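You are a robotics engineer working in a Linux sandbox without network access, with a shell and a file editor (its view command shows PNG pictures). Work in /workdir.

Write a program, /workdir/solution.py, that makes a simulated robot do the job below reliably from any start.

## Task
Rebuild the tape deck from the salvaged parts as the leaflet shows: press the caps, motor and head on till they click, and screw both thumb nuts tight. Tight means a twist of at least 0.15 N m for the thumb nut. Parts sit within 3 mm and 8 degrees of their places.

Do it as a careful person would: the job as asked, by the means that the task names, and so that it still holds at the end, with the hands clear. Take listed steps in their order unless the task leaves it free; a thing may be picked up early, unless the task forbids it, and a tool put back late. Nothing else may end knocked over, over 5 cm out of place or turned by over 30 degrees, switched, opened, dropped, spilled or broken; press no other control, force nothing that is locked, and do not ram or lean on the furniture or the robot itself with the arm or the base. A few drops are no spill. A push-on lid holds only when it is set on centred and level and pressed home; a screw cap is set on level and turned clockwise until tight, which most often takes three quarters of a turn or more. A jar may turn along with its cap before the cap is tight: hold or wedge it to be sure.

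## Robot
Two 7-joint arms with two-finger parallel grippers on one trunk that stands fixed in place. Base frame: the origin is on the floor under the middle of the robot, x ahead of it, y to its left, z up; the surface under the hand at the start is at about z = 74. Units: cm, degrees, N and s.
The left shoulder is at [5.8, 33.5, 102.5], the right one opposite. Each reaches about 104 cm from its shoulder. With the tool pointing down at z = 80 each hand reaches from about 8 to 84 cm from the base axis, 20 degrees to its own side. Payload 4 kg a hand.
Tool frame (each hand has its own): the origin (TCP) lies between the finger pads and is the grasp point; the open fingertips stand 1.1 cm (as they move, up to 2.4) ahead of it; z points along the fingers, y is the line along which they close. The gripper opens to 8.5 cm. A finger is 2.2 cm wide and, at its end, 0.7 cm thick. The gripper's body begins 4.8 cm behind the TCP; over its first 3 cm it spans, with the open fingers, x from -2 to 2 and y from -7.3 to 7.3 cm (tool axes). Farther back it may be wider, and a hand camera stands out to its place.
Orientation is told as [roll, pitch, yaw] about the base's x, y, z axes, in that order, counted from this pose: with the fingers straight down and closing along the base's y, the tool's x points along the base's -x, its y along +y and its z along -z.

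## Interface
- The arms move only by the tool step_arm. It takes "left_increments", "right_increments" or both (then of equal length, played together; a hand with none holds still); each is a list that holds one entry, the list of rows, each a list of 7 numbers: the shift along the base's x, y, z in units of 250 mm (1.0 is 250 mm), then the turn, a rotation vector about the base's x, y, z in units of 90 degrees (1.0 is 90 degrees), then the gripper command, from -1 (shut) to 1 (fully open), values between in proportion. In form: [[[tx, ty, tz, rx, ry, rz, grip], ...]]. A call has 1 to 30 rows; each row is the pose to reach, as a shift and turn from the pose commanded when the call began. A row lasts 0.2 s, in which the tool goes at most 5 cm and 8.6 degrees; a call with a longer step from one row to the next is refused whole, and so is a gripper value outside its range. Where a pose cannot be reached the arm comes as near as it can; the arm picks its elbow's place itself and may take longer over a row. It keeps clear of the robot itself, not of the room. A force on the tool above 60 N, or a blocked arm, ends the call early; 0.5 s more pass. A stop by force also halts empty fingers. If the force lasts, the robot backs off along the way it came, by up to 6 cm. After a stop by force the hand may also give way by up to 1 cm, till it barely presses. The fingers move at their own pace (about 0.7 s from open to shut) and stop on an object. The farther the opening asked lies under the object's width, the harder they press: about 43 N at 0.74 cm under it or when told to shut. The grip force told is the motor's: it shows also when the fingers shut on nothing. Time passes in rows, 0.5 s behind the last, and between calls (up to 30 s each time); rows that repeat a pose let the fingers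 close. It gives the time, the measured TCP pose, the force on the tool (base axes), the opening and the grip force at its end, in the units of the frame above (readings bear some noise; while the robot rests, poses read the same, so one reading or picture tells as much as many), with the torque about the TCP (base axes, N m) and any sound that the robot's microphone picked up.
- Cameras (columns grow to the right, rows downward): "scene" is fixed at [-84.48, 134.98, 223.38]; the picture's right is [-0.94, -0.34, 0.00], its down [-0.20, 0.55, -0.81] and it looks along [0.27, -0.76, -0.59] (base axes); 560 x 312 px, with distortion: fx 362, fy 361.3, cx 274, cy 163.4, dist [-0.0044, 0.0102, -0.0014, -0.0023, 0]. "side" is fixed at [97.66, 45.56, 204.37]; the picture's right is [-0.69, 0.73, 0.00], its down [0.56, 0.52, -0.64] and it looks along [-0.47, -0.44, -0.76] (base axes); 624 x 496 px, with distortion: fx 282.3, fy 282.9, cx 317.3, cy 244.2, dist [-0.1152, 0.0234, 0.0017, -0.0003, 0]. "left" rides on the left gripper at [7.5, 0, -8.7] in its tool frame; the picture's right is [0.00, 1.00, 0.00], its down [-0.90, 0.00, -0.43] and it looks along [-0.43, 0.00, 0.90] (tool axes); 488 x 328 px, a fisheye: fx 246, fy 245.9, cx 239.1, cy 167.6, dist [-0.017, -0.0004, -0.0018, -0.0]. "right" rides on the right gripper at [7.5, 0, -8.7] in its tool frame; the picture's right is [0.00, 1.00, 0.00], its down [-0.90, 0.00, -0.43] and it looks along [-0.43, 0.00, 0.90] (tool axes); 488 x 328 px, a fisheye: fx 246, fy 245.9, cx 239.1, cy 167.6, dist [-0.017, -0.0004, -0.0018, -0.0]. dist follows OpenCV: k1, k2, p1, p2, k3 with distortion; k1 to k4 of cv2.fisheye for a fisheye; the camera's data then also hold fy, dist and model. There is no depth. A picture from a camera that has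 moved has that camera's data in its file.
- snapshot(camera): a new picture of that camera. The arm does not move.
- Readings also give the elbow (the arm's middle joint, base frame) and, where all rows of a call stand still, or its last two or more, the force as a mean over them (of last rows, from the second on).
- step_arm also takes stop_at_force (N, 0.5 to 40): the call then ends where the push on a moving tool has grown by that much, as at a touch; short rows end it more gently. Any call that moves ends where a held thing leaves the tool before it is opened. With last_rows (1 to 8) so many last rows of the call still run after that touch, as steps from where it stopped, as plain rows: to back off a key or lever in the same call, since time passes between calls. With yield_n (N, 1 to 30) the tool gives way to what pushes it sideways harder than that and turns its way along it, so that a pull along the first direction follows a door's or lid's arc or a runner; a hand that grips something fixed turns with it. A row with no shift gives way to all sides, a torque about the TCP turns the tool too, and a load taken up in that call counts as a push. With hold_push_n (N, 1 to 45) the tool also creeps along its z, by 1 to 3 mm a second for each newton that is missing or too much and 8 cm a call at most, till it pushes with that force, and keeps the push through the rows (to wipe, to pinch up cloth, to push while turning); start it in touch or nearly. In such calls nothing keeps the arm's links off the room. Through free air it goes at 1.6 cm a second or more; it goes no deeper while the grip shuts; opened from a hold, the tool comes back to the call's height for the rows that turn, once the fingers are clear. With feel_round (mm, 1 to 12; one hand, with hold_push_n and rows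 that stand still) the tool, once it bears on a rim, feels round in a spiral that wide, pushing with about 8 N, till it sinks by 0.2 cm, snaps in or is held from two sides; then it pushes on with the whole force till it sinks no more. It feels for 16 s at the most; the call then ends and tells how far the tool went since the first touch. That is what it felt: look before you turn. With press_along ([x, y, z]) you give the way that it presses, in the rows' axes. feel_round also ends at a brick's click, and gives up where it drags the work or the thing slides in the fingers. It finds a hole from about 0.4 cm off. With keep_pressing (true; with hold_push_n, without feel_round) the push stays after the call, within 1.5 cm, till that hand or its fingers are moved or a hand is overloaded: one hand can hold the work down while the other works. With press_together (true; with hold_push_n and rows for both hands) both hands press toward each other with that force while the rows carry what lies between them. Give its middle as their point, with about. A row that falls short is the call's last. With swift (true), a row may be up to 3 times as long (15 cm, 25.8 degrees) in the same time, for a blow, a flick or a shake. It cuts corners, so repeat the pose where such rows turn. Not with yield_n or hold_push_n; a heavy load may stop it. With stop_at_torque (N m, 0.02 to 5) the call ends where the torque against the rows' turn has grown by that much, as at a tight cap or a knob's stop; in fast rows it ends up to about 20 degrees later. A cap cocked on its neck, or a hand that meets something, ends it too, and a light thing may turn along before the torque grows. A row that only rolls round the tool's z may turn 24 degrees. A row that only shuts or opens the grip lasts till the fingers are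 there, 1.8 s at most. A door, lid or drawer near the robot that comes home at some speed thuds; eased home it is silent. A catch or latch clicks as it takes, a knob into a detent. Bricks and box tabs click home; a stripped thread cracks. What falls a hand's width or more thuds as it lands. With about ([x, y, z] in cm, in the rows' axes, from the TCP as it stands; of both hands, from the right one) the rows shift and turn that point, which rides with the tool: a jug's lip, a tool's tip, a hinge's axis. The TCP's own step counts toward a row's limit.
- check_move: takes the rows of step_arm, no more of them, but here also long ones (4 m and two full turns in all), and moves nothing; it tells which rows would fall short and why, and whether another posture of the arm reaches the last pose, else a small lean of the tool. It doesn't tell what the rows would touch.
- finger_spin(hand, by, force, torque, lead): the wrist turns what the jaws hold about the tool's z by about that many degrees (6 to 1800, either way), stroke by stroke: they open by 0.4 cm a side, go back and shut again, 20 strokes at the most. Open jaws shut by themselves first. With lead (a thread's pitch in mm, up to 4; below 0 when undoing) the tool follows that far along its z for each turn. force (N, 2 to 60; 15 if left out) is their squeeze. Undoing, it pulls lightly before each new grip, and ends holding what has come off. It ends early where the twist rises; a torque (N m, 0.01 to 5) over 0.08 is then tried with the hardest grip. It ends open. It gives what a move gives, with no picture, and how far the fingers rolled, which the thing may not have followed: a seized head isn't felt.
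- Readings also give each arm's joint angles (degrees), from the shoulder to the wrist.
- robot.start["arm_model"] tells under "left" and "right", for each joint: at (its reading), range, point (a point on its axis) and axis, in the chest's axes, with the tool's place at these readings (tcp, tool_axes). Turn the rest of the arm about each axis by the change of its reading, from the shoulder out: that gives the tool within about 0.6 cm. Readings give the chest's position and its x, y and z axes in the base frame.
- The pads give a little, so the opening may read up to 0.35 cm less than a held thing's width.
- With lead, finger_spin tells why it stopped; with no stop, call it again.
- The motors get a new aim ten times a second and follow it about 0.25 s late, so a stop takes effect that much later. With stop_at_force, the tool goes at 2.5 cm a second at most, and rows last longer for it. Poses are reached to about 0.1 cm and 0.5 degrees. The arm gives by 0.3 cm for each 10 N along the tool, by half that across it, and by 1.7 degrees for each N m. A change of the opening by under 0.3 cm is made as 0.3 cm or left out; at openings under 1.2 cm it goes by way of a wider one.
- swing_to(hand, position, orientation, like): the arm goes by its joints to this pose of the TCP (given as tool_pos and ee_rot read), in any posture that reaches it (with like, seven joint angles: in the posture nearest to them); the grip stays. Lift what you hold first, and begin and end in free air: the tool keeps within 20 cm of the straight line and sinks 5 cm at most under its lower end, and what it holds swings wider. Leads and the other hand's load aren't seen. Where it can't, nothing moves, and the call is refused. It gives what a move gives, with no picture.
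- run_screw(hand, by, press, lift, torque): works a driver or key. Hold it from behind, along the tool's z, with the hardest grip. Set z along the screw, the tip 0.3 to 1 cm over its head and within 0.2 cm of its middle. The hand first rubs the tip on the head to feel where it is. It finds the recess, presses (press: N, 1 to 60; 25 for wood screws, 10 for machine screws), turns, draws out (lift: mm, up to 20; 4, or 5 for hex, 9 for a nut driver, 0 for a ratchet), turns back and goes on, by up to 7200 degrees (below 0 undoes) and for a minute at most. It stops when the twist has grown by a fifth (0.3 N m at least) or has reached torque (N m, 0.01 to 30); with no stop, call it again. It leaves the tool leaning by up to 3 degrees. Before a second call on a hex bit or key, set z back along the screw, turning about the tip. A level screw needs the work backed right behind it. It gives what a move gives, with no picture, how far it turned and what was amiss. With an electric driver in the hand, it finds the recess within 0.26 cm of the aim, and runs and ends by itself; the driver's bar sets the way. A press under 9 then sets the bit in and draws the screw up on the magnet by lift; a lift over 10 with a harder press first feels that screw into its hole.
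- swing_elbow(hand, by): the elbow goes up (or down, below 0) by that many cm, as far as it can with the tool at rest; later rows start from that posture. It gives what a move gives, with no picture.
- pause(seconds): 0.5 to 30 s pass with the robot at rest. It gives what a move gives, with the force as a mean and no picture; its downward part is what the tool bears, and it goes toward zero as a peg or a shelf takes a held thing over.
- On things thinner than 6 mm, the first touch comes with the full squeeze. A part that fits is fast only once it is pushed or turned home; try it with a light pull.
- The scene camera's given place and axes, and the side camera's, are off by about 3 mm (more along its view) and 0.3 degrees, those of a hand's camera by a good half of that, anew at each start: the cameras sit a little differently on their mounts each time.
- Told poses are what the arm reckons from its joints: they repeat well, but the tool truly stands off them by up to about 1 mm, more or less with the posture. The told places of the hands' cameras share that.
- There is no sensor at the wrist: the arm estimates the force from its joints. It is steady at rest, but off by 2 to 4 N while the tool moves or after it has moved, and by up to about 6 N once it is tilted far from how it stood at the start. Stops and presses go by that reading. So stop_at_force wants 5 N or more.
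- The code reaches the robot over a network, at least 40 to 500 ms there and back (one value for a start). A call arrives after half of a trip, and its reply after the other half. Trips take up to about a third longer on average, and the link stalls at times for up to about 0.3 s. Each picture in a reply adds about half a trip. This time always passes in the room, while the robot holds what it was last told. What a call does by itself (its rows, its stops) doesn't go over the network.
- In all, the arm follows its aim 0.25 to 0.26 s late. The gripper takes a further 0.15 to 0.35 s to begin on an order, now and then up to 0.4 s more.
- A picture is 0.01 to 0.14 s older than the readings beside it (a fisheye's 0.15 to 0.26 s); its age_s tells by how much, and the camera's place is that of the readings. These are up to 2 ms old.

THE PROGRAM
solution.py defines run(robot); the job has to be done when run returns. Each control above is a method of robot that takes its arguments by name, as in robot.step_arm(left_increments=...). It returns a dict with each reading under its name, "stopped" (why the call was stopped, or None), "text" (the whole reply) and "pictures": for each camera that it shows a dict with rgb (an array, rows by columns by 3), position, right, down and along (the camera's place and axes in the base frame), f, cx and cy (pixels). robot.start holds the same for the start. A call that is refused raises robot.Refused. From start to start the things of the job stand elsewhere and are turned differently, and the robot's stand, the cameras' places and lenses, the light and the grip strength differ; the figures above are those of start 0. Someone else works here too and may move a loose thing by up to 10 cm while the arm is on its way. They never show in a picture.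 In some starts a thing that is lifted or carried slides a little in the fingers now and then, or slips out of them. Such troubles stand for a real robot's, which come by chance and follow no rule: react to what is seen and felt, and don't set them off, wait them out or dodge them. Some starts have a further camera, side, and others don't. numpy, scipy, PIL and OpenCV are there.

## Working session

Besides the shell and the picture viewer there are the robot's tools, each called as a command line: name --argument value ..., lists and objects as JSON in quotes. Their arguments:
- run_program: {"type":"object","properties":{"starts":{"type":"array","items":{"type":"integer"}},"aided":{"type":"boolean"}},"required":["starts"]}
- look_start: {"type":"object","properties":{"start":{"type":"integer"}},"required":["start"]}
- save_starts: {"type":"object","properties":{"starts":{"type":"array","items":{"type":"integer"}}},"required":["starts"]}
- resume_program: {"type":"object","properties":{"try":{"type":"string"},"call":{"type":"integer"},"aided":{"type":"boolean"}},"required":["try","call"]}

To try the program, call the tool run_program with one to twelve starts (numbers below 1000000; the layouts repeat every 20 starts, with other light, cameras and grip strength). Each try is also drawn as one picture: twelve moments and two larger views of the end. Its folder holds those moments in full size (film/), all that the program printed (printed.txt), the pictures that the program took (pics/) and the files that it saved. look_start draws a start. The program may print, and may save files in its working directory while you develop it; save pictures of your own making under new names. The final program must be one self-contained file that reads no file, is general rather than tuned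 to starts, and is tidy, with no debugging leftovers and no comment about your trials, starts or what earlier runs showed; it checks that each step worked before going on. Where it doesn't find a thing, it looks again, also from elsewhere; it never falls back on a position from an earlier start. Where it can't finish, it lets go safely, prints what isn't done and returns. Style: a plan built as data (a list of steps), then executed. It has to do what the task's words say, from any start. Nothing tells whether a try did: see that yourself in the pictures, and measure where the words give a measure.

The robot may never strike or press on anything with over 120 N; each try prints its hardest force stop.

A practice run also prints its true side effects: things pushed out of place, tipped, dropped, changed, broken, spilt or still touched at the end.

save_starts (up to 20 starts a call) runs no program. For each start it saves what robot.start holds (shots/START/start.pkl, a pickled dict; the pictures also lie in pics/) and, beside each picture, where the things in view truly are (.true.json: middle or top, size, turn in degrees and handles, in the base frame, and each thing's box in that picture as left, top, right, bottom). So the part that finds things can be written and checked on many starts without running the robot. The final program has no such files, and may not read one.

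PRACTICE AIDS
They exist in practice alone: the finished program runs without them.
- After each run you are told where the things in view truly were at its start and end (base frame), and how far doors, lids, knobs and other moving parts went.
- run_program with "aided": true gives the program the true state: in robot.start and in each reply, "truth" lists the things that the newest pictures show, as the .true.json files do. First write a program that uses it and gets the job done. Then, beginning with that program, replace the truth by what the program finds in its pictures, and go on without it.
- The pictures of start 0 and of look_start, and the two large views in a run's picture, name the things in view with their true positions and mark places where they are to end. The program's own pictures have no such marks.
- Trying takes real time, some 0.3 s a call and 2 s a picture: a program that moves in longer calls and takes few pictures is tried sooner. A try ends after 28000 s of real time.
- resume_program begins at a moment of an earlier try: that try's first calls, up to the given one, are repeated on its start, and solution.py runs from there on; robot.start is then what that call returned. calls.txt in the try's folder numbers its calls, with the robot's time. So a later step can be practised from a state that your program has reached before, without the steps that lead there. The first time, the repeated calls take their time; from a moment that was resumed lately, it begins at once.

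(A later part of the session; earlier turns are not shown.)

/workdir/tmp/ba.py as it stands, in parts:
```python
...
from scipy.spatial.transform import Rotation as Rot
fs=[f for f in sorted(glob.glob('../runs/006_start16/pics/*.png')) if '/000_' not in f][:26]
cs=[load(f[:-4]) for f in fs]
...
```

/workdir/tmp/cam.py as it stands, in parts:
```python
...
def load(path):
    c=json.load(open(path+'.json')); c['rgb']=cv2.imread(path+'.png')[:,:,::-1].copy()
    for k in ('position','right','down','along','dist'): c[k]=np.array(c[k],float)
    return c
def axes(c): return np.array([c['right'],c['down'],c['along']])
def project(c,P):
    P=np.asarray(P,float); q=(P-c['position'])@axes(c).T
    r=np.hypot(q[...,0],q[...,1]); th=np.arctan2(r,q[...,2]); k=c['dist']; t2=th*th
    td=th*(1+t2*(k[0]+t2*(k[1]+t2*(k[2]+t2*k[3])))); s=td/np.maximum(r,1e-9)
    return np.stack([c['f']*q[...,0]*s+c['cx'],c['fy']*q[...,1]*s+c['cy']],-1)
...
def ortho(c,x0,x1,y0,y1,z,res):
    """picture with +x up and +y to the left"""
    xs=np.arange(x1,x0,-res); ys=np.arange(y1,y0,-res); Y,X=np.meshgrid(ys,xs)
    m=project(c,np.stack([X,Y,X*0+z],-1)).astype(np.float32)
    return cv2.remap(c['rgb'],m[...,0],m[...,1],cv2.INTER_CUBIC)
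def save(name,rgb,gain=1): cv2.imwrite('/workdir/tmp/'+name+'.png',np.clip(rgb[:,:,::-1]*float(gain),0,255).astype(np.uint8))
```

```bash
cd /workdir/tmp; ls ../runs/008_start6; python3 - <<'E'
import pickle,numpy as np,cv2
from cam import *
rows=[]
for s in (6,13):
    log,T=pickle.load(open(f'../runs/008_start{s}/log.pkl','rb'))
    ims=[l[3]['rgb'] for l in log if l[0]=='survey']+[l[3]['rgb'] for l in log if l[0]=='cal'][:2]
    rows+=[np.hstack(ims[:4]),np.hstack(ims[4:])]
save('v0',np.vstack(rows),1.3)
rows=[]
for s in (0,6,13,15):
    log,T=pickle.load(open(f'../runs/008_start{s}/log.pkl','rb'))
    C=np.array([t for t in T if t['name']=='cross brace'][0]['centre'][:2])-[10.5,29]
    cs=[l[3] for l in log if l[0]=='survey']
    acc=0;W=0
    for c in cs:
        c2=dict(c); w=np.zeros((328,488,3),np.float32); w[:195]=1; w[:300,175:305]=1
        yy,xx=np.mgrid[:328,:488]; w*=np.exp(-(np.hypot(xx-239,yy-90)/70)**2)[...,None]*(np.hypot(xx-239,yy-167)<240)[...,None]; c2['rgb']=w
        a=(C[0]-32,C[0]+42,C[1]-65,C[1]+55,74,.125)
        ww=np.maximum(ortho(c2,*a),0); acc=acc+ww*ortho(c,*a); W=W+ww
    rows.append(acc/(W+1e-12))
save('v1',np.vstack([np.hstack(rows[:2]),np.hstack(rows[2:])]),1.3)
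E
```

```text
calls.txt
film
film.png
log.pkl
pics
printed.txt
solution.py
```

View /workdir/tmp/v0.png

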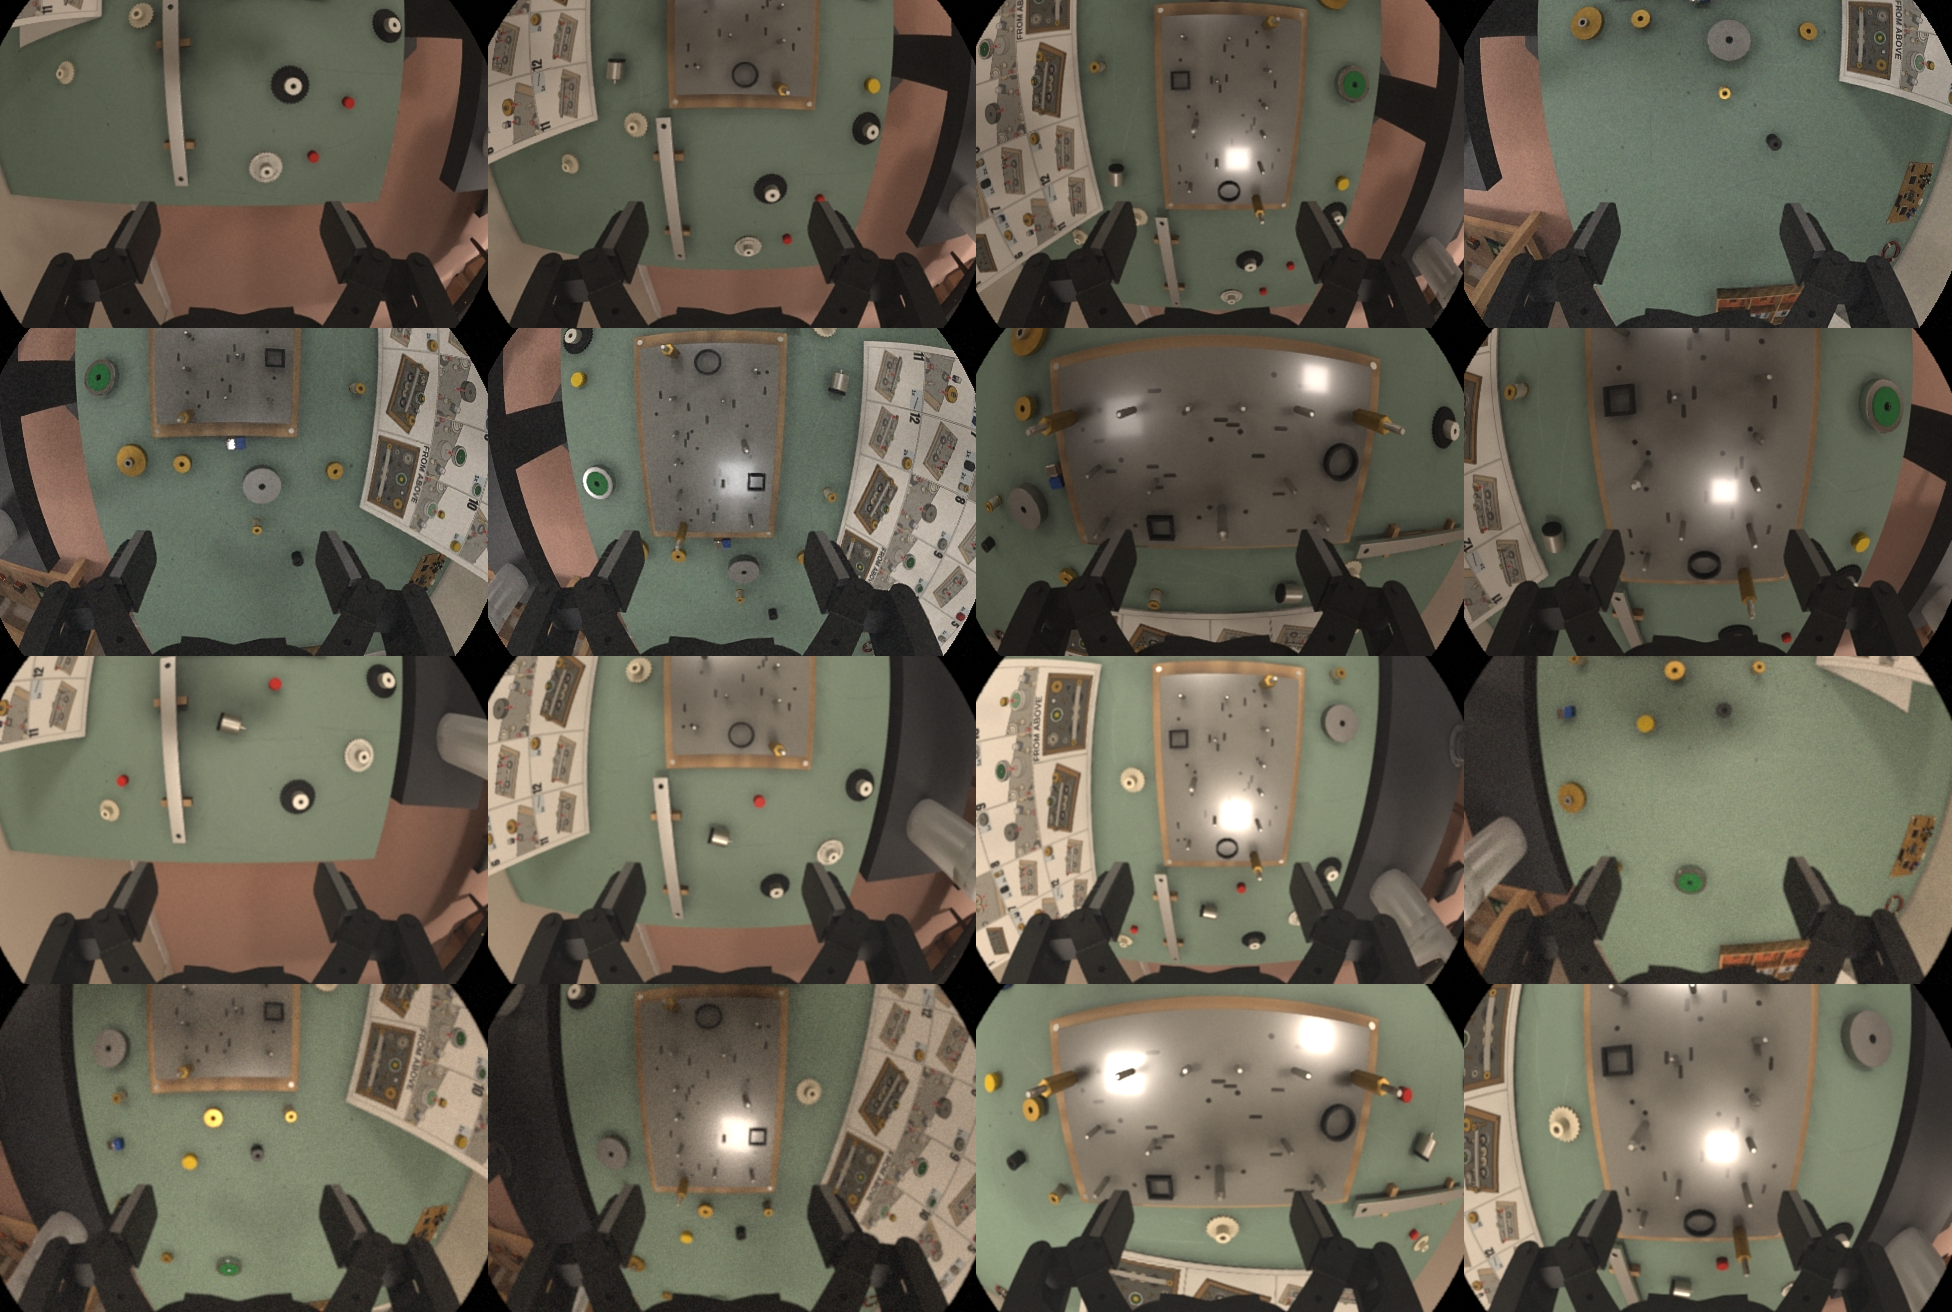

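View /workdir/tmp/v1.png

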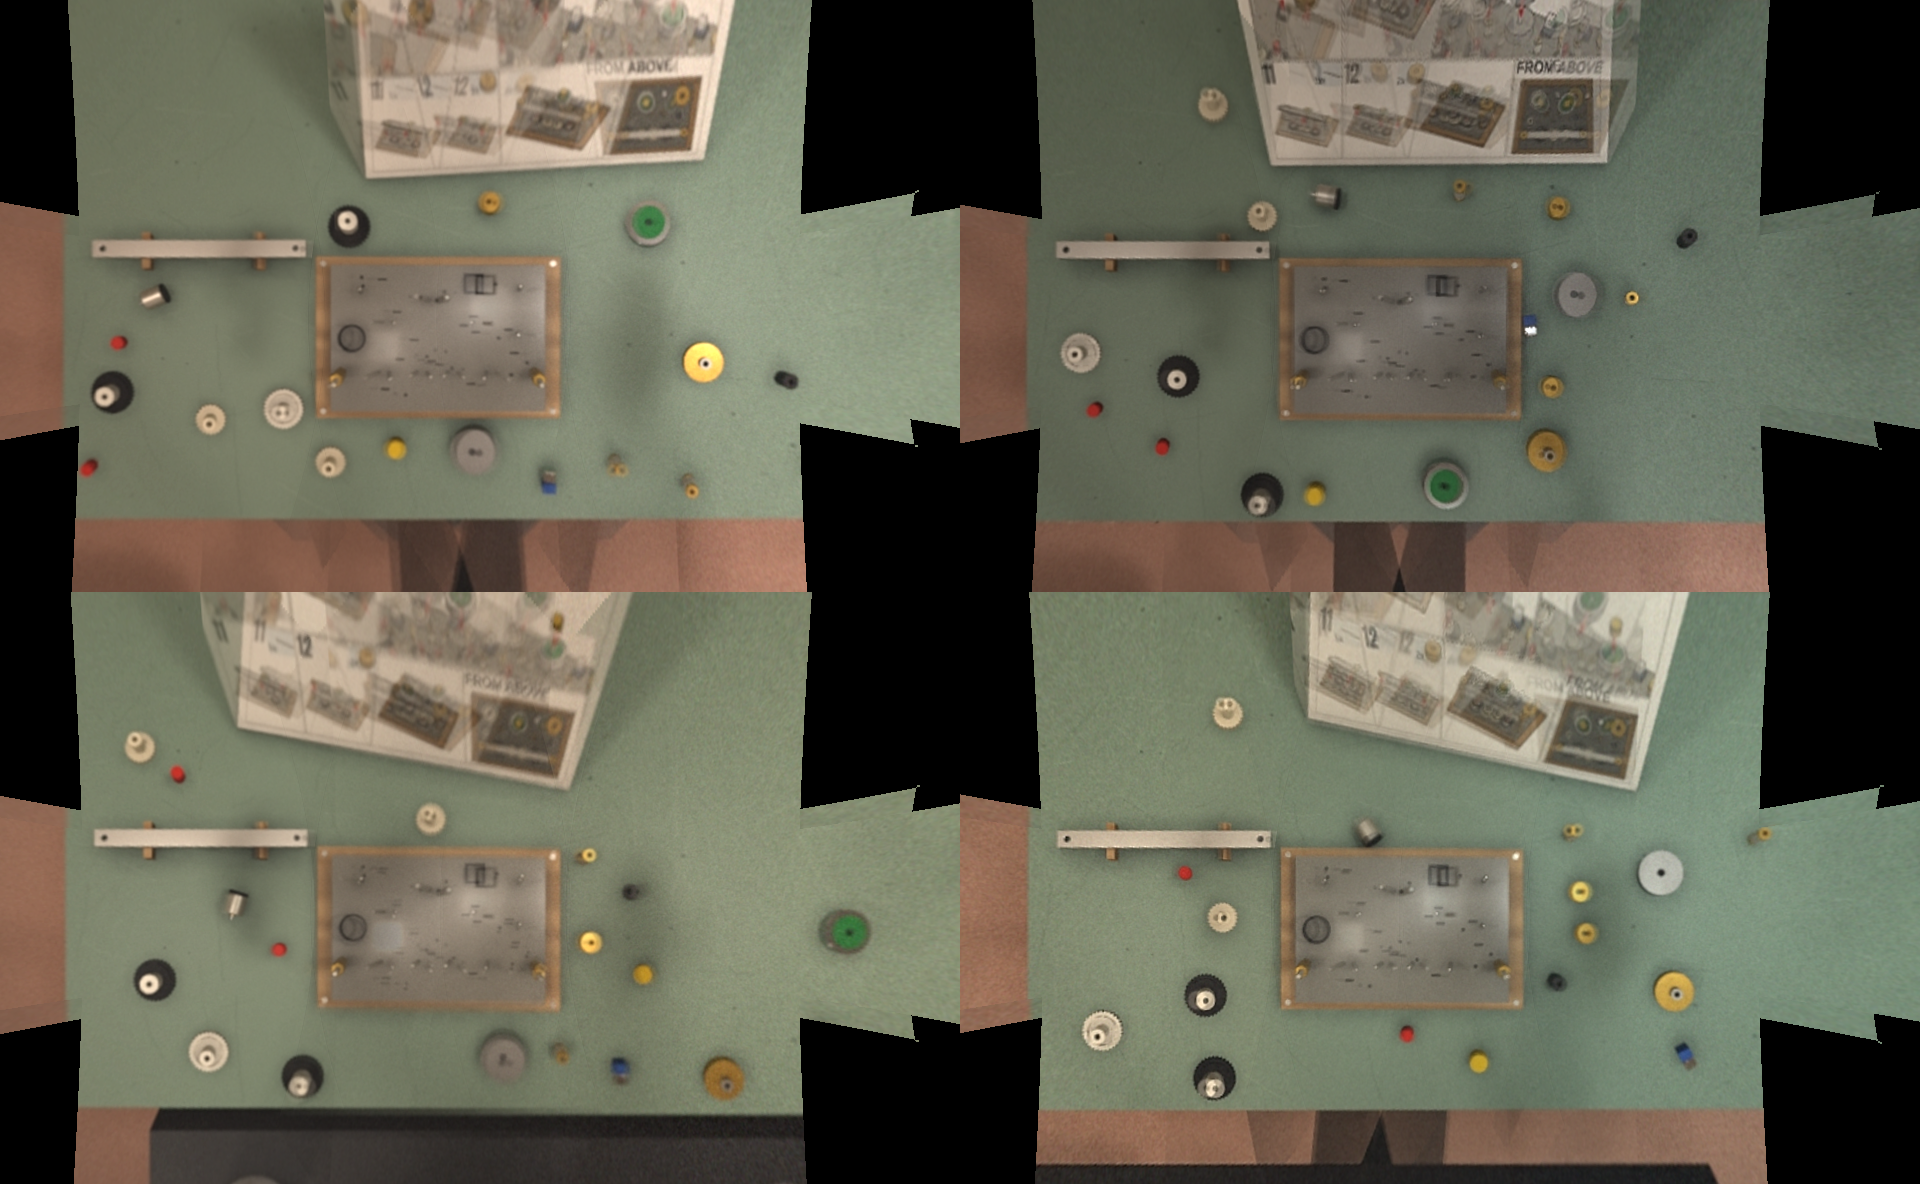

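```bash
cd /workdir/tmp; cat > parts.py <<'E'
from cam import *
import glob,pickle
from scipy.spatial.transform import Rotation as Rot
fs=[f for f in sorted(glob.glob('../runs/006_start16/pics/*.png')) if '/000_' not in f]
def adj(c,he):
    A=axes(c); d=dict(c); A2=Rot.from_rotvec(he[3:],degrees=True).as_matrix()@A
    d['right'],d['down'],d['along']=A2; d['position']=c['position']+he[:3]@A; return d
he=np.array([0.04,-0.073,0.125,0.112,-0.024,0.079])
def get(i): 
    c=load(fs[i][:-4]); return adj(c,he) if 'right' in fs[i] else c
# (r,z0,z1)
M=dict(guide=(0,(33.1,-7.2),[(.75,0,.25),(.68,.25,2.15),(.75,2.15,2.4),(.31,2.4,2.4)]),
dcap=(4,(37.3,-15.9),[(1.1,0,1.4)]),ldrum=(5,(43.9,-23.5),[(2.7,0,1.8),(.48,1.8,1.8)]),pinch=(7,(53.5,-17.6),[(.95,0,2.1),(.32,2.1,2.1)]),
fly=(8,(61.1,-41.6),[(2.4,0,1.2),(.7,1.2,2.2),(.36,2.2,2.2)]),nut=(9,(61.5,-20.6),[(1.3,0,1.3),(.35,1.3,1.3)]),
idler=(11,(43.1,39.4),[(1.7,0,.5),(.75,.5,2),(.36,2,2)]),cam=(12,(51.4,35.6),[(2.3,0,.6),(1.8,.6,.9),(.85,.6,2.1),(.36,2.1,2.1)]),rcap=(13,(47.9,27.1),[(.8,0,1.3)]),reel=(14,(55.4,27.1),[(2.5,0,.5),(2.1,.5,.8),(1.1,.8,2.2),(.36,2.2,2.2)]))
import sys
ims=[]
for n,(i,xy,prof) in M.items():
    a=get(26+3*i+1); b=get(26+3*i+2); h=prof[-1][2]
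    # centre from the top view: centroid of hole or colour
    G=ortho(a,xy[0]-.8,xy[0]+.8,xy[1]-.8,xy[1]+.8,74+h,.01).astype(float).mean(2)
    xy=np.array(xy)
    if len(prof)>1:
        s=cv2.GaussianBlur(G,(0,0),5); m=(s<(s.min()+np.median(s))/2); yy,xx=np.nonzero(m&(np.hypot(*(np.mgrid[:m.shape[0],:m.shape[1]]-np.array(np.unravel_index(cv2.GaussianBlur(G,(0,0),22).argmin(),s.shape))[:,None,None]))<52)); xy=xy+.8-np.array([yy.mean(),xx.mean()])*.01
        print(n,xy.round(2),'hole r',round(np.sqrt(len(yy)/np.pi)*.01,3))
    for c in (a,b):
        u=project(c,[*xy,74+h/2]); S=384/(2*prof[0][0]*19+28) ; M_=np.array([[-1/S,0,u[0]+192/S],[0,-1/S,u[1]+192/S]])
        im=np.clip(cv2.warpAffine(c['rgb'],M_,(384,384),flags=cv2.INTER_CUBIC|cv2.WARP_INVERSE_MAP)*1.5,0,255).astype(np.uint8)
        t=np.linspace(0,2*np.pi,49)
        for r,z0,z1 in prof:
            for z in {z0,z1}:
                for p in (u-project(c,np.c_[xy[0]+r*np.cos(t),xy[1]+r*np.sin(t),t*0+74+z]))*S+192: cv2.circle(im,(int(round(p[0])),int(round(p[1]))),1,(0,0,255),-1)
        cv2.putText(im,n,(5,15),0,.6,(255,255,255),1); ims.append(im)
save('v0',np.vstack([np.hstack(ims[i:i+5]) for i in range(0,20,5)]))
E
python3 parts.py
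```

```text
guide [33.07 -7.09] hole r 0.29
ldrum [ 43.89 -23.34] hole r 0.436
pinch [ 53.5  -17.46] hole r 0.297
fly [ 61.02 -41.49] hole r 0.325
nut [ 61.07 -20.55] hole r 0.342
idler [43.   39.42] hole r 0.314
cam [51.36 35.52] hole r 0.335
reel [55.37 27.05] hole r 0.334
```

View /workdir/tmp/v0.png

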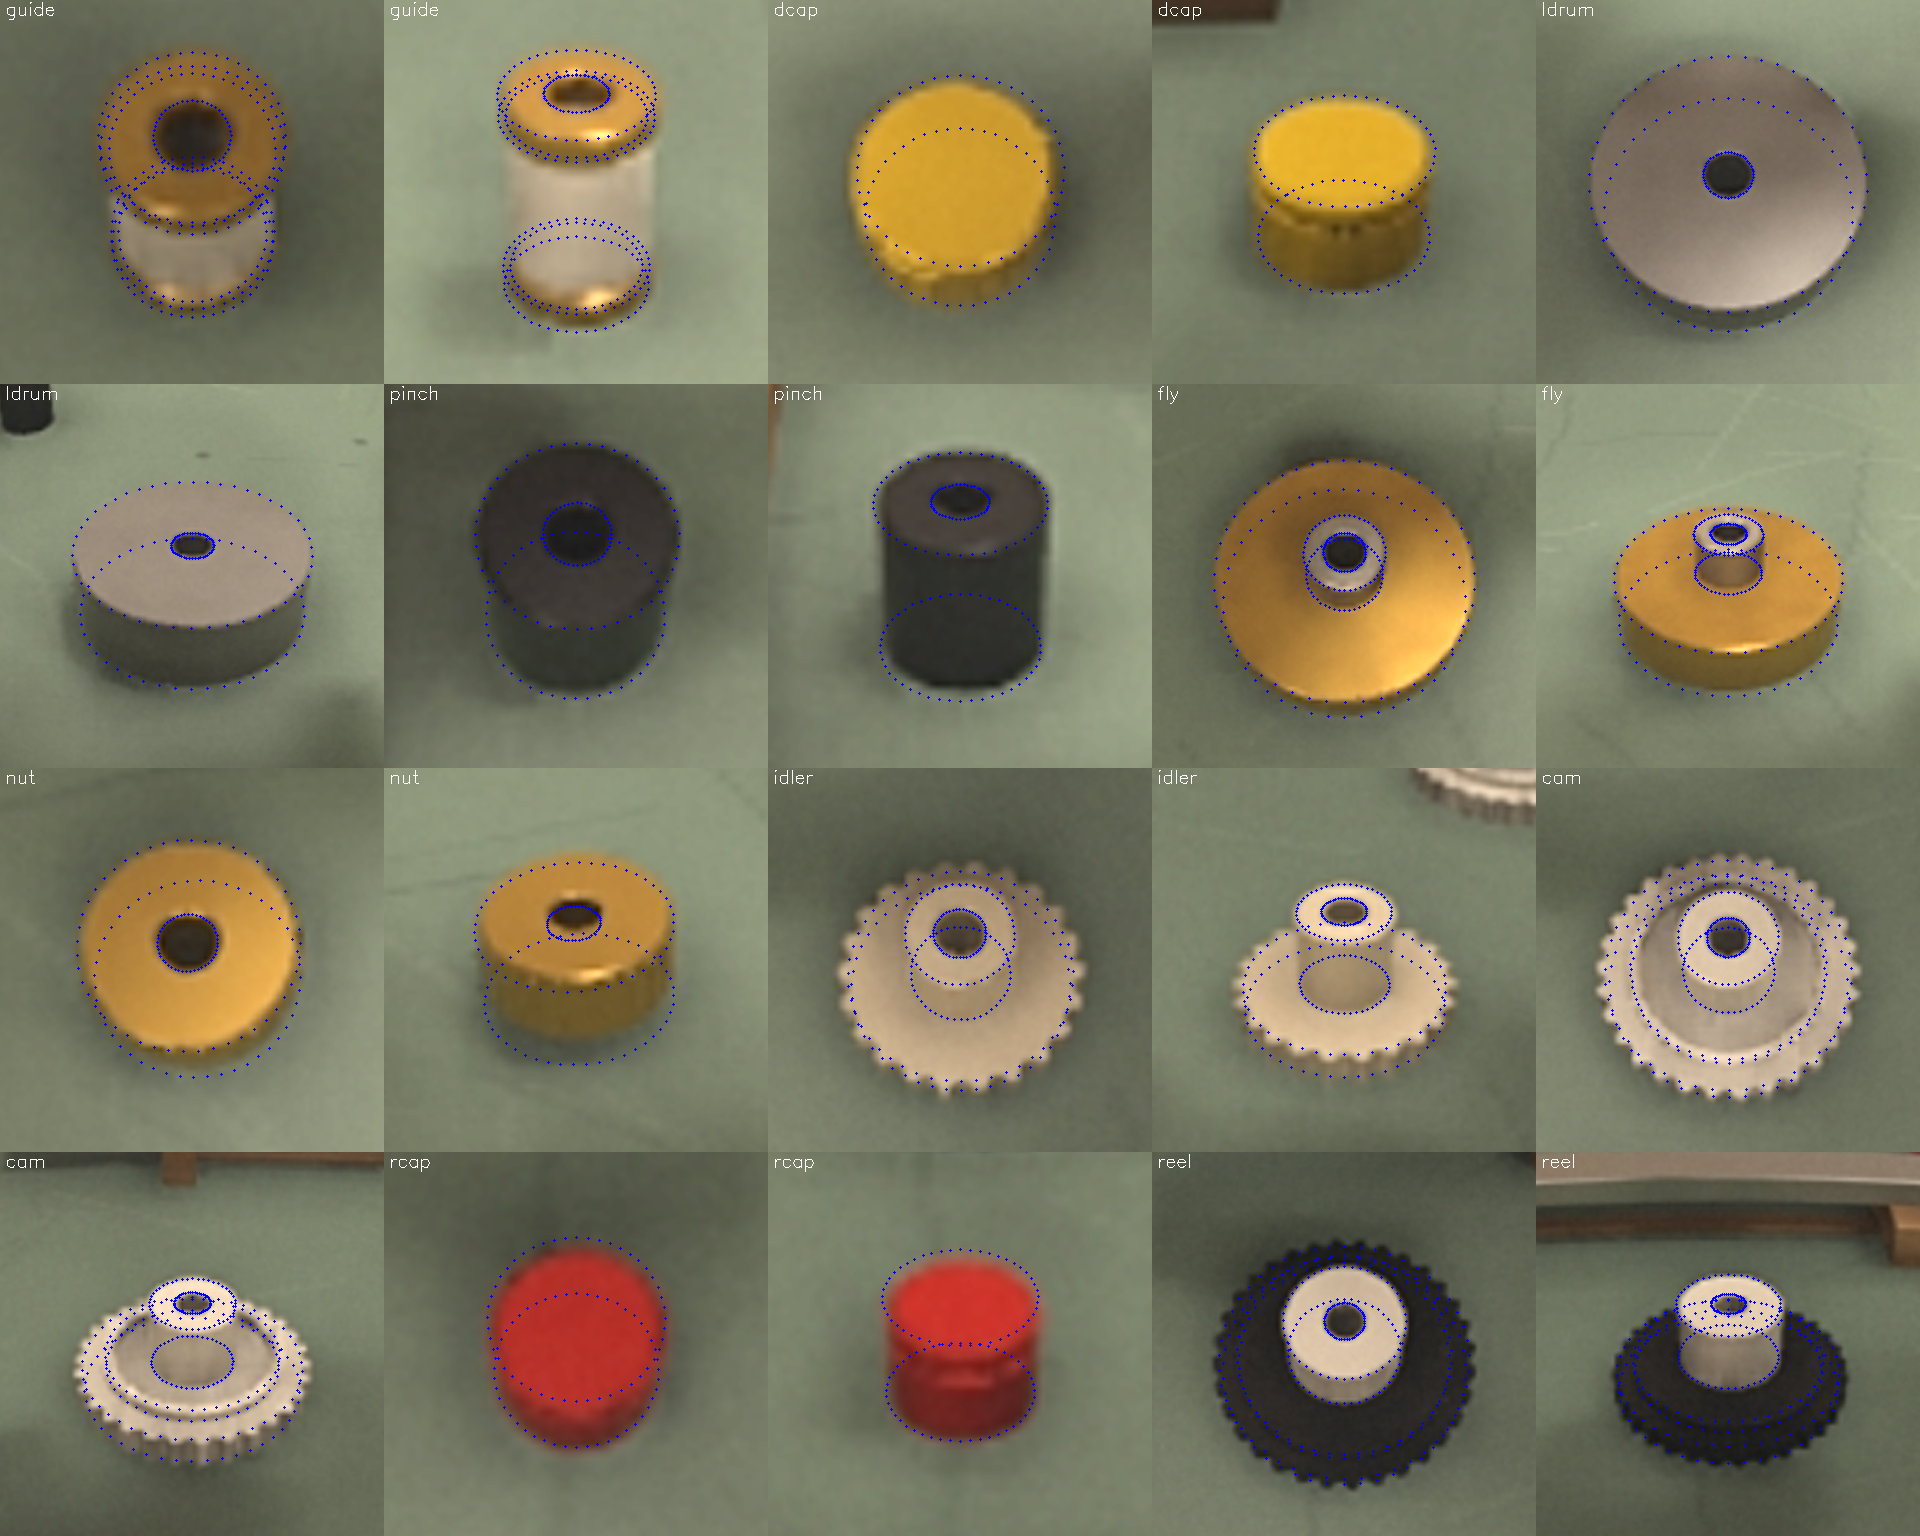

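```bash
cd /workdir && ls -la . src tmp runs | head -100 && cat src/arm0.py
```

```text
.:
total 44
drwxr-xr-x  8 agent agent 4096 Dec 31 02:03 .
drwxr-xr-x 22 root  root  4096 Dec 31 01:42 ..
drwxr-xr-x  2 agent agent 4096 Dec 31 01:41 pics
drwxr-xr-x 13 agent agent 4096 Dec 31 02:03 runs
drwxr-xr-x 22 agent agent 4096 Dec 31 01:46 shots
-rw-r--r--  1 agent agent 4501 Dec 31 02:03 solution.py
drwxr-xr-x  2 agent agent 4096 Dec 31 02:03 src
drwxr-xr-x  3 agent agent 4096 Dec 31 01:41 start0
drwxr-xr-x  2 agent agent 4096 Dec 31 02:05 tmp

runs:
total 52
drwxr-xr-x 13 agent agent 4096 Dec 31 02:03 .
drwxr-xr-x  8 agent agent 4096 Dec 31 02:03 ..
drwxr-xr-x  3 agent agent 4096 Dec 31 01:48 002_start1
drwxr-xr-x  4 agent agent 4096 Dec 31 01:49 003_start0
drwxr-xr-x  4 agent agent 4096 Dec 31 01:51 004_start16
drwxr-xr-x  4 agent agent 4096 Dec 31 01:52 005_start16
drwxr-xr-x  4 agent agent 4096 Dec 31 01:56 006_start16
drwxr-xr-x  4 agent agent 4096 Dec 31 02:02 007_start0
drwxr-xr-x  4 agent agent 4096 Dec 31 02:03 007_start13
drwxr-xr-x  4 agent agent 4096 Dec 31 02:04 008_start0
drwxr-xr-x  4 agent agent 4096 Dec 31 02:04 008_start13
drwxr-xr-x  4 agent agent 4096 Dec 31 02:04 008_start15
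drwxr-xr-x  4 agent agent 4096 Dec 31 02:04 008_start6

src:
total 12
drwxr-xr-x 2 agent agent 4096 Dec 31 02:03 .
drwxr-xr-x 8 agent agent 4096 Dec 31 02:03 ..
-rw-r--r-- 1 agent agent 3243 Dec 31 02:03 arm0.py

tmp:
total 19488
drwxr-xr-x 2 agent agent     4096 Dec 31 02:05 .
drwxr-xr-x 8 agent agent     4096 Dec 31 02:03 ..
-rw-r--r-- 1 agent agent 12497859 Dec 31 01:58 ba.pkl
-rw-r--r-- 1 agent agent     2744 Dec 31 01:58 ba.py
-rw-r--r-- 1 agent agent     1062 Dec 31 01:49 base.py
-rw-r--r-- 1 agent agent     1622 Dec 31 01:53 cam.py
-rw-r--r-- 1 agent agent      934 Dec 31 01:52 leaf.py
-rw-r--r-- 1 agent agent      413 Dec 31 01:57 o1.py
-rw-r--r-- 1 agent agent      585 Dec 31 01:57 o2.py
-rw-r--r-- 1 agent agent     2382 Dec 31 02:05 parts.py
-rw-r--r-- 1 agent agent     1589 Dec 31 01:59 pins.py
-rw-r--r-- 1 agent agent      593 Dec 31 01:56 sheet.py
-rw-r--r-- 1 agent agent      263 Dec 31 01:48 up.py
-rw-r--r-- 1 agent agent  1468229 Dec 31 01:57 v.png
-rw-r--r-- 1 agent agent  2194593 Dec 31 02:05 v0.png
-rw-r--r-- 1 agent agent  2468977 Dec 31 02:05 v1.png
-rw-r--r-- 1 agent agent  1268362 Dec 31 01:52 v2.png
import numpy as np, cv2
from scipy.spatial.transform import Rotation
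DOWN = np.diag([-1.0, 1.0, -1.0])
def turn(axis, deg):
    return cv2.Rodrigues(np.asarray(axis, float) * np.radians(deg))[0]
def attitude(yaw, tilt=0.0):
    return turn((0,0,1), yaw) @ turn((0,1,0), tilt) @ DOWN
def wrap(a): return (a + 180.0) % 360.0 - 180.0
class Chain:
    def __init__(s, m, chest):
        s.at=np.array(m['at']); s.rng=np.array(m['range']); s.pt=np.array(m['point'])+chest
        s.ax=np.array(m['axis']); s.ax/=np.linalg.norm(s.ax,axis=1)[:,None]; s.tcp=np.array(m['tcp'])+chest; s.R=np.array(m['tool_axes']).T
    def fk(s,q):
        R=np.eye(3); t=np.zeros(3); P=[];A=[]
        for p,a,d in zip(s.pt,s.ax,q-s.at):
            P.append(R@p+t); A.append(R@a); r=turn(a,d); t=t+R@(p-r@p); R=R@r
        return R@s.tcp+t,R@s.R,np.array(P),np.array(A)
    def ik(s,p,R):
        w=p-31*R[:,2]-s.pt[1]
        q=np.array([np.degrees(np.arctan2(w[1],w[0]))*s.ax[0,2],35,0,75,0,70,0.])
        r=s.fk(q)[1]; a=s.fk(q)[3][6]
        q[6]=np.degrees(np.arctan2(np.cross(r[:,1],R[:,1])@a,r[:,1]@R[:,1]))
        free=[0,1,3,4,5,6]
        for _ in range(40):
            t,r,P,A=s.fk(q); e=np.r_[p-t,30*Rotation.from_matrix(R@r.T).as_rotvec()]
            if np.linalg.norm(e)<.05:
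                return wrap(q)
            J=np.c_[np.cross(A,t-P),30*A].T[:,free]
            q[free]+=np.clip(np.degrees(np.linalg.solve(J.T@J+np.eye(6),J.T@e)),-25,25); q[3]=max(q[3],3)
class Arm:
    def __init__(s,robot,h):
        s.r=robot; s.h=h; s.last=robot.start; s.grip=1.; s.chain=Chain(robot.start['arm_model'][h],np.array(robot.start['chest position']))
    @property
    def pos(s): return np.array(s.last[s.h+'_tool_pos'],float)
    @property
    def rot(s): return Rotation.from_euler('xyz',s.last[s.h+'_ee_rot'],degrees=True).as_matrix()@DOWN
    @property
    def q(s): return np.array(s.last[s.h+'_joint angles'])
    def angles(s):
        R=s.rot; yaw=np.degrees(np.arctan2(-R[0,1],R[1,1])); z=turn((0,0,1),-yaw)@R[:,2]
        return yaw,np.degrees(np.arctan2(-z[0],-z[2]))
    def rows(s,rows,**kw):
        s.last=s.r.step_arm(**{s.h+'_increments':[[[float(x) for x in r] for r in rows]]},**kw); return s.last
    def go(s,p,yaw=None,tilt=0.,step=4.,hold=2,**kw):
        p=np.array(p,float); y0,t0=s.angles()
        if yaw is None: yaw=y0
        q=s.chain.ik(p,attitude(yaw,tilt)); dy=wrap(yaw-y0)
        if q is not None: dy+=360*round(((q[6]-s.q[6])*np.sign(s.chain.ax[6,2])-dy)/360)
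        p0=s.pos; n=int(np.ceil(max(np.linalg.norm(p-p0)/step,np.hypot(dy,tilt-t0)/7.5,1e-6)))
        W=[(p0+(p-p0)*k/n,attitude(y0+dy*k/n,t0+(tilt-t0)*k/n)) for k in range(1,n+1)]; W+=W[-1:]*hold
        pb,Rb=s.pos,s.rot
        while W:
            w,W=W[:18] if len(W)>22 else W,W[18:] if len(W)>22 else []
            s.rows([[*(a-pb)/25,*Rotation.from_matrix(R@Rb.T).as_rotvec(degrees=True)/90,s.grip] for a,R in w],**kw); pb,Rb=w[-1]
        return s.last
    def swing(s,p,yaw,tilt=0.):
        q=s.chain.ik(np.array(p,float),attitude(yaw,tilt))
        s.last=s.r.swing_to(hand=s.h,position=[float(x) for x in p],orientation=[0.,float(tilt),float(wrap(yaw))],like=[float(x) for x in q]); return q
    def snap(s): return s.r.snapshot(camera=s.h)
```

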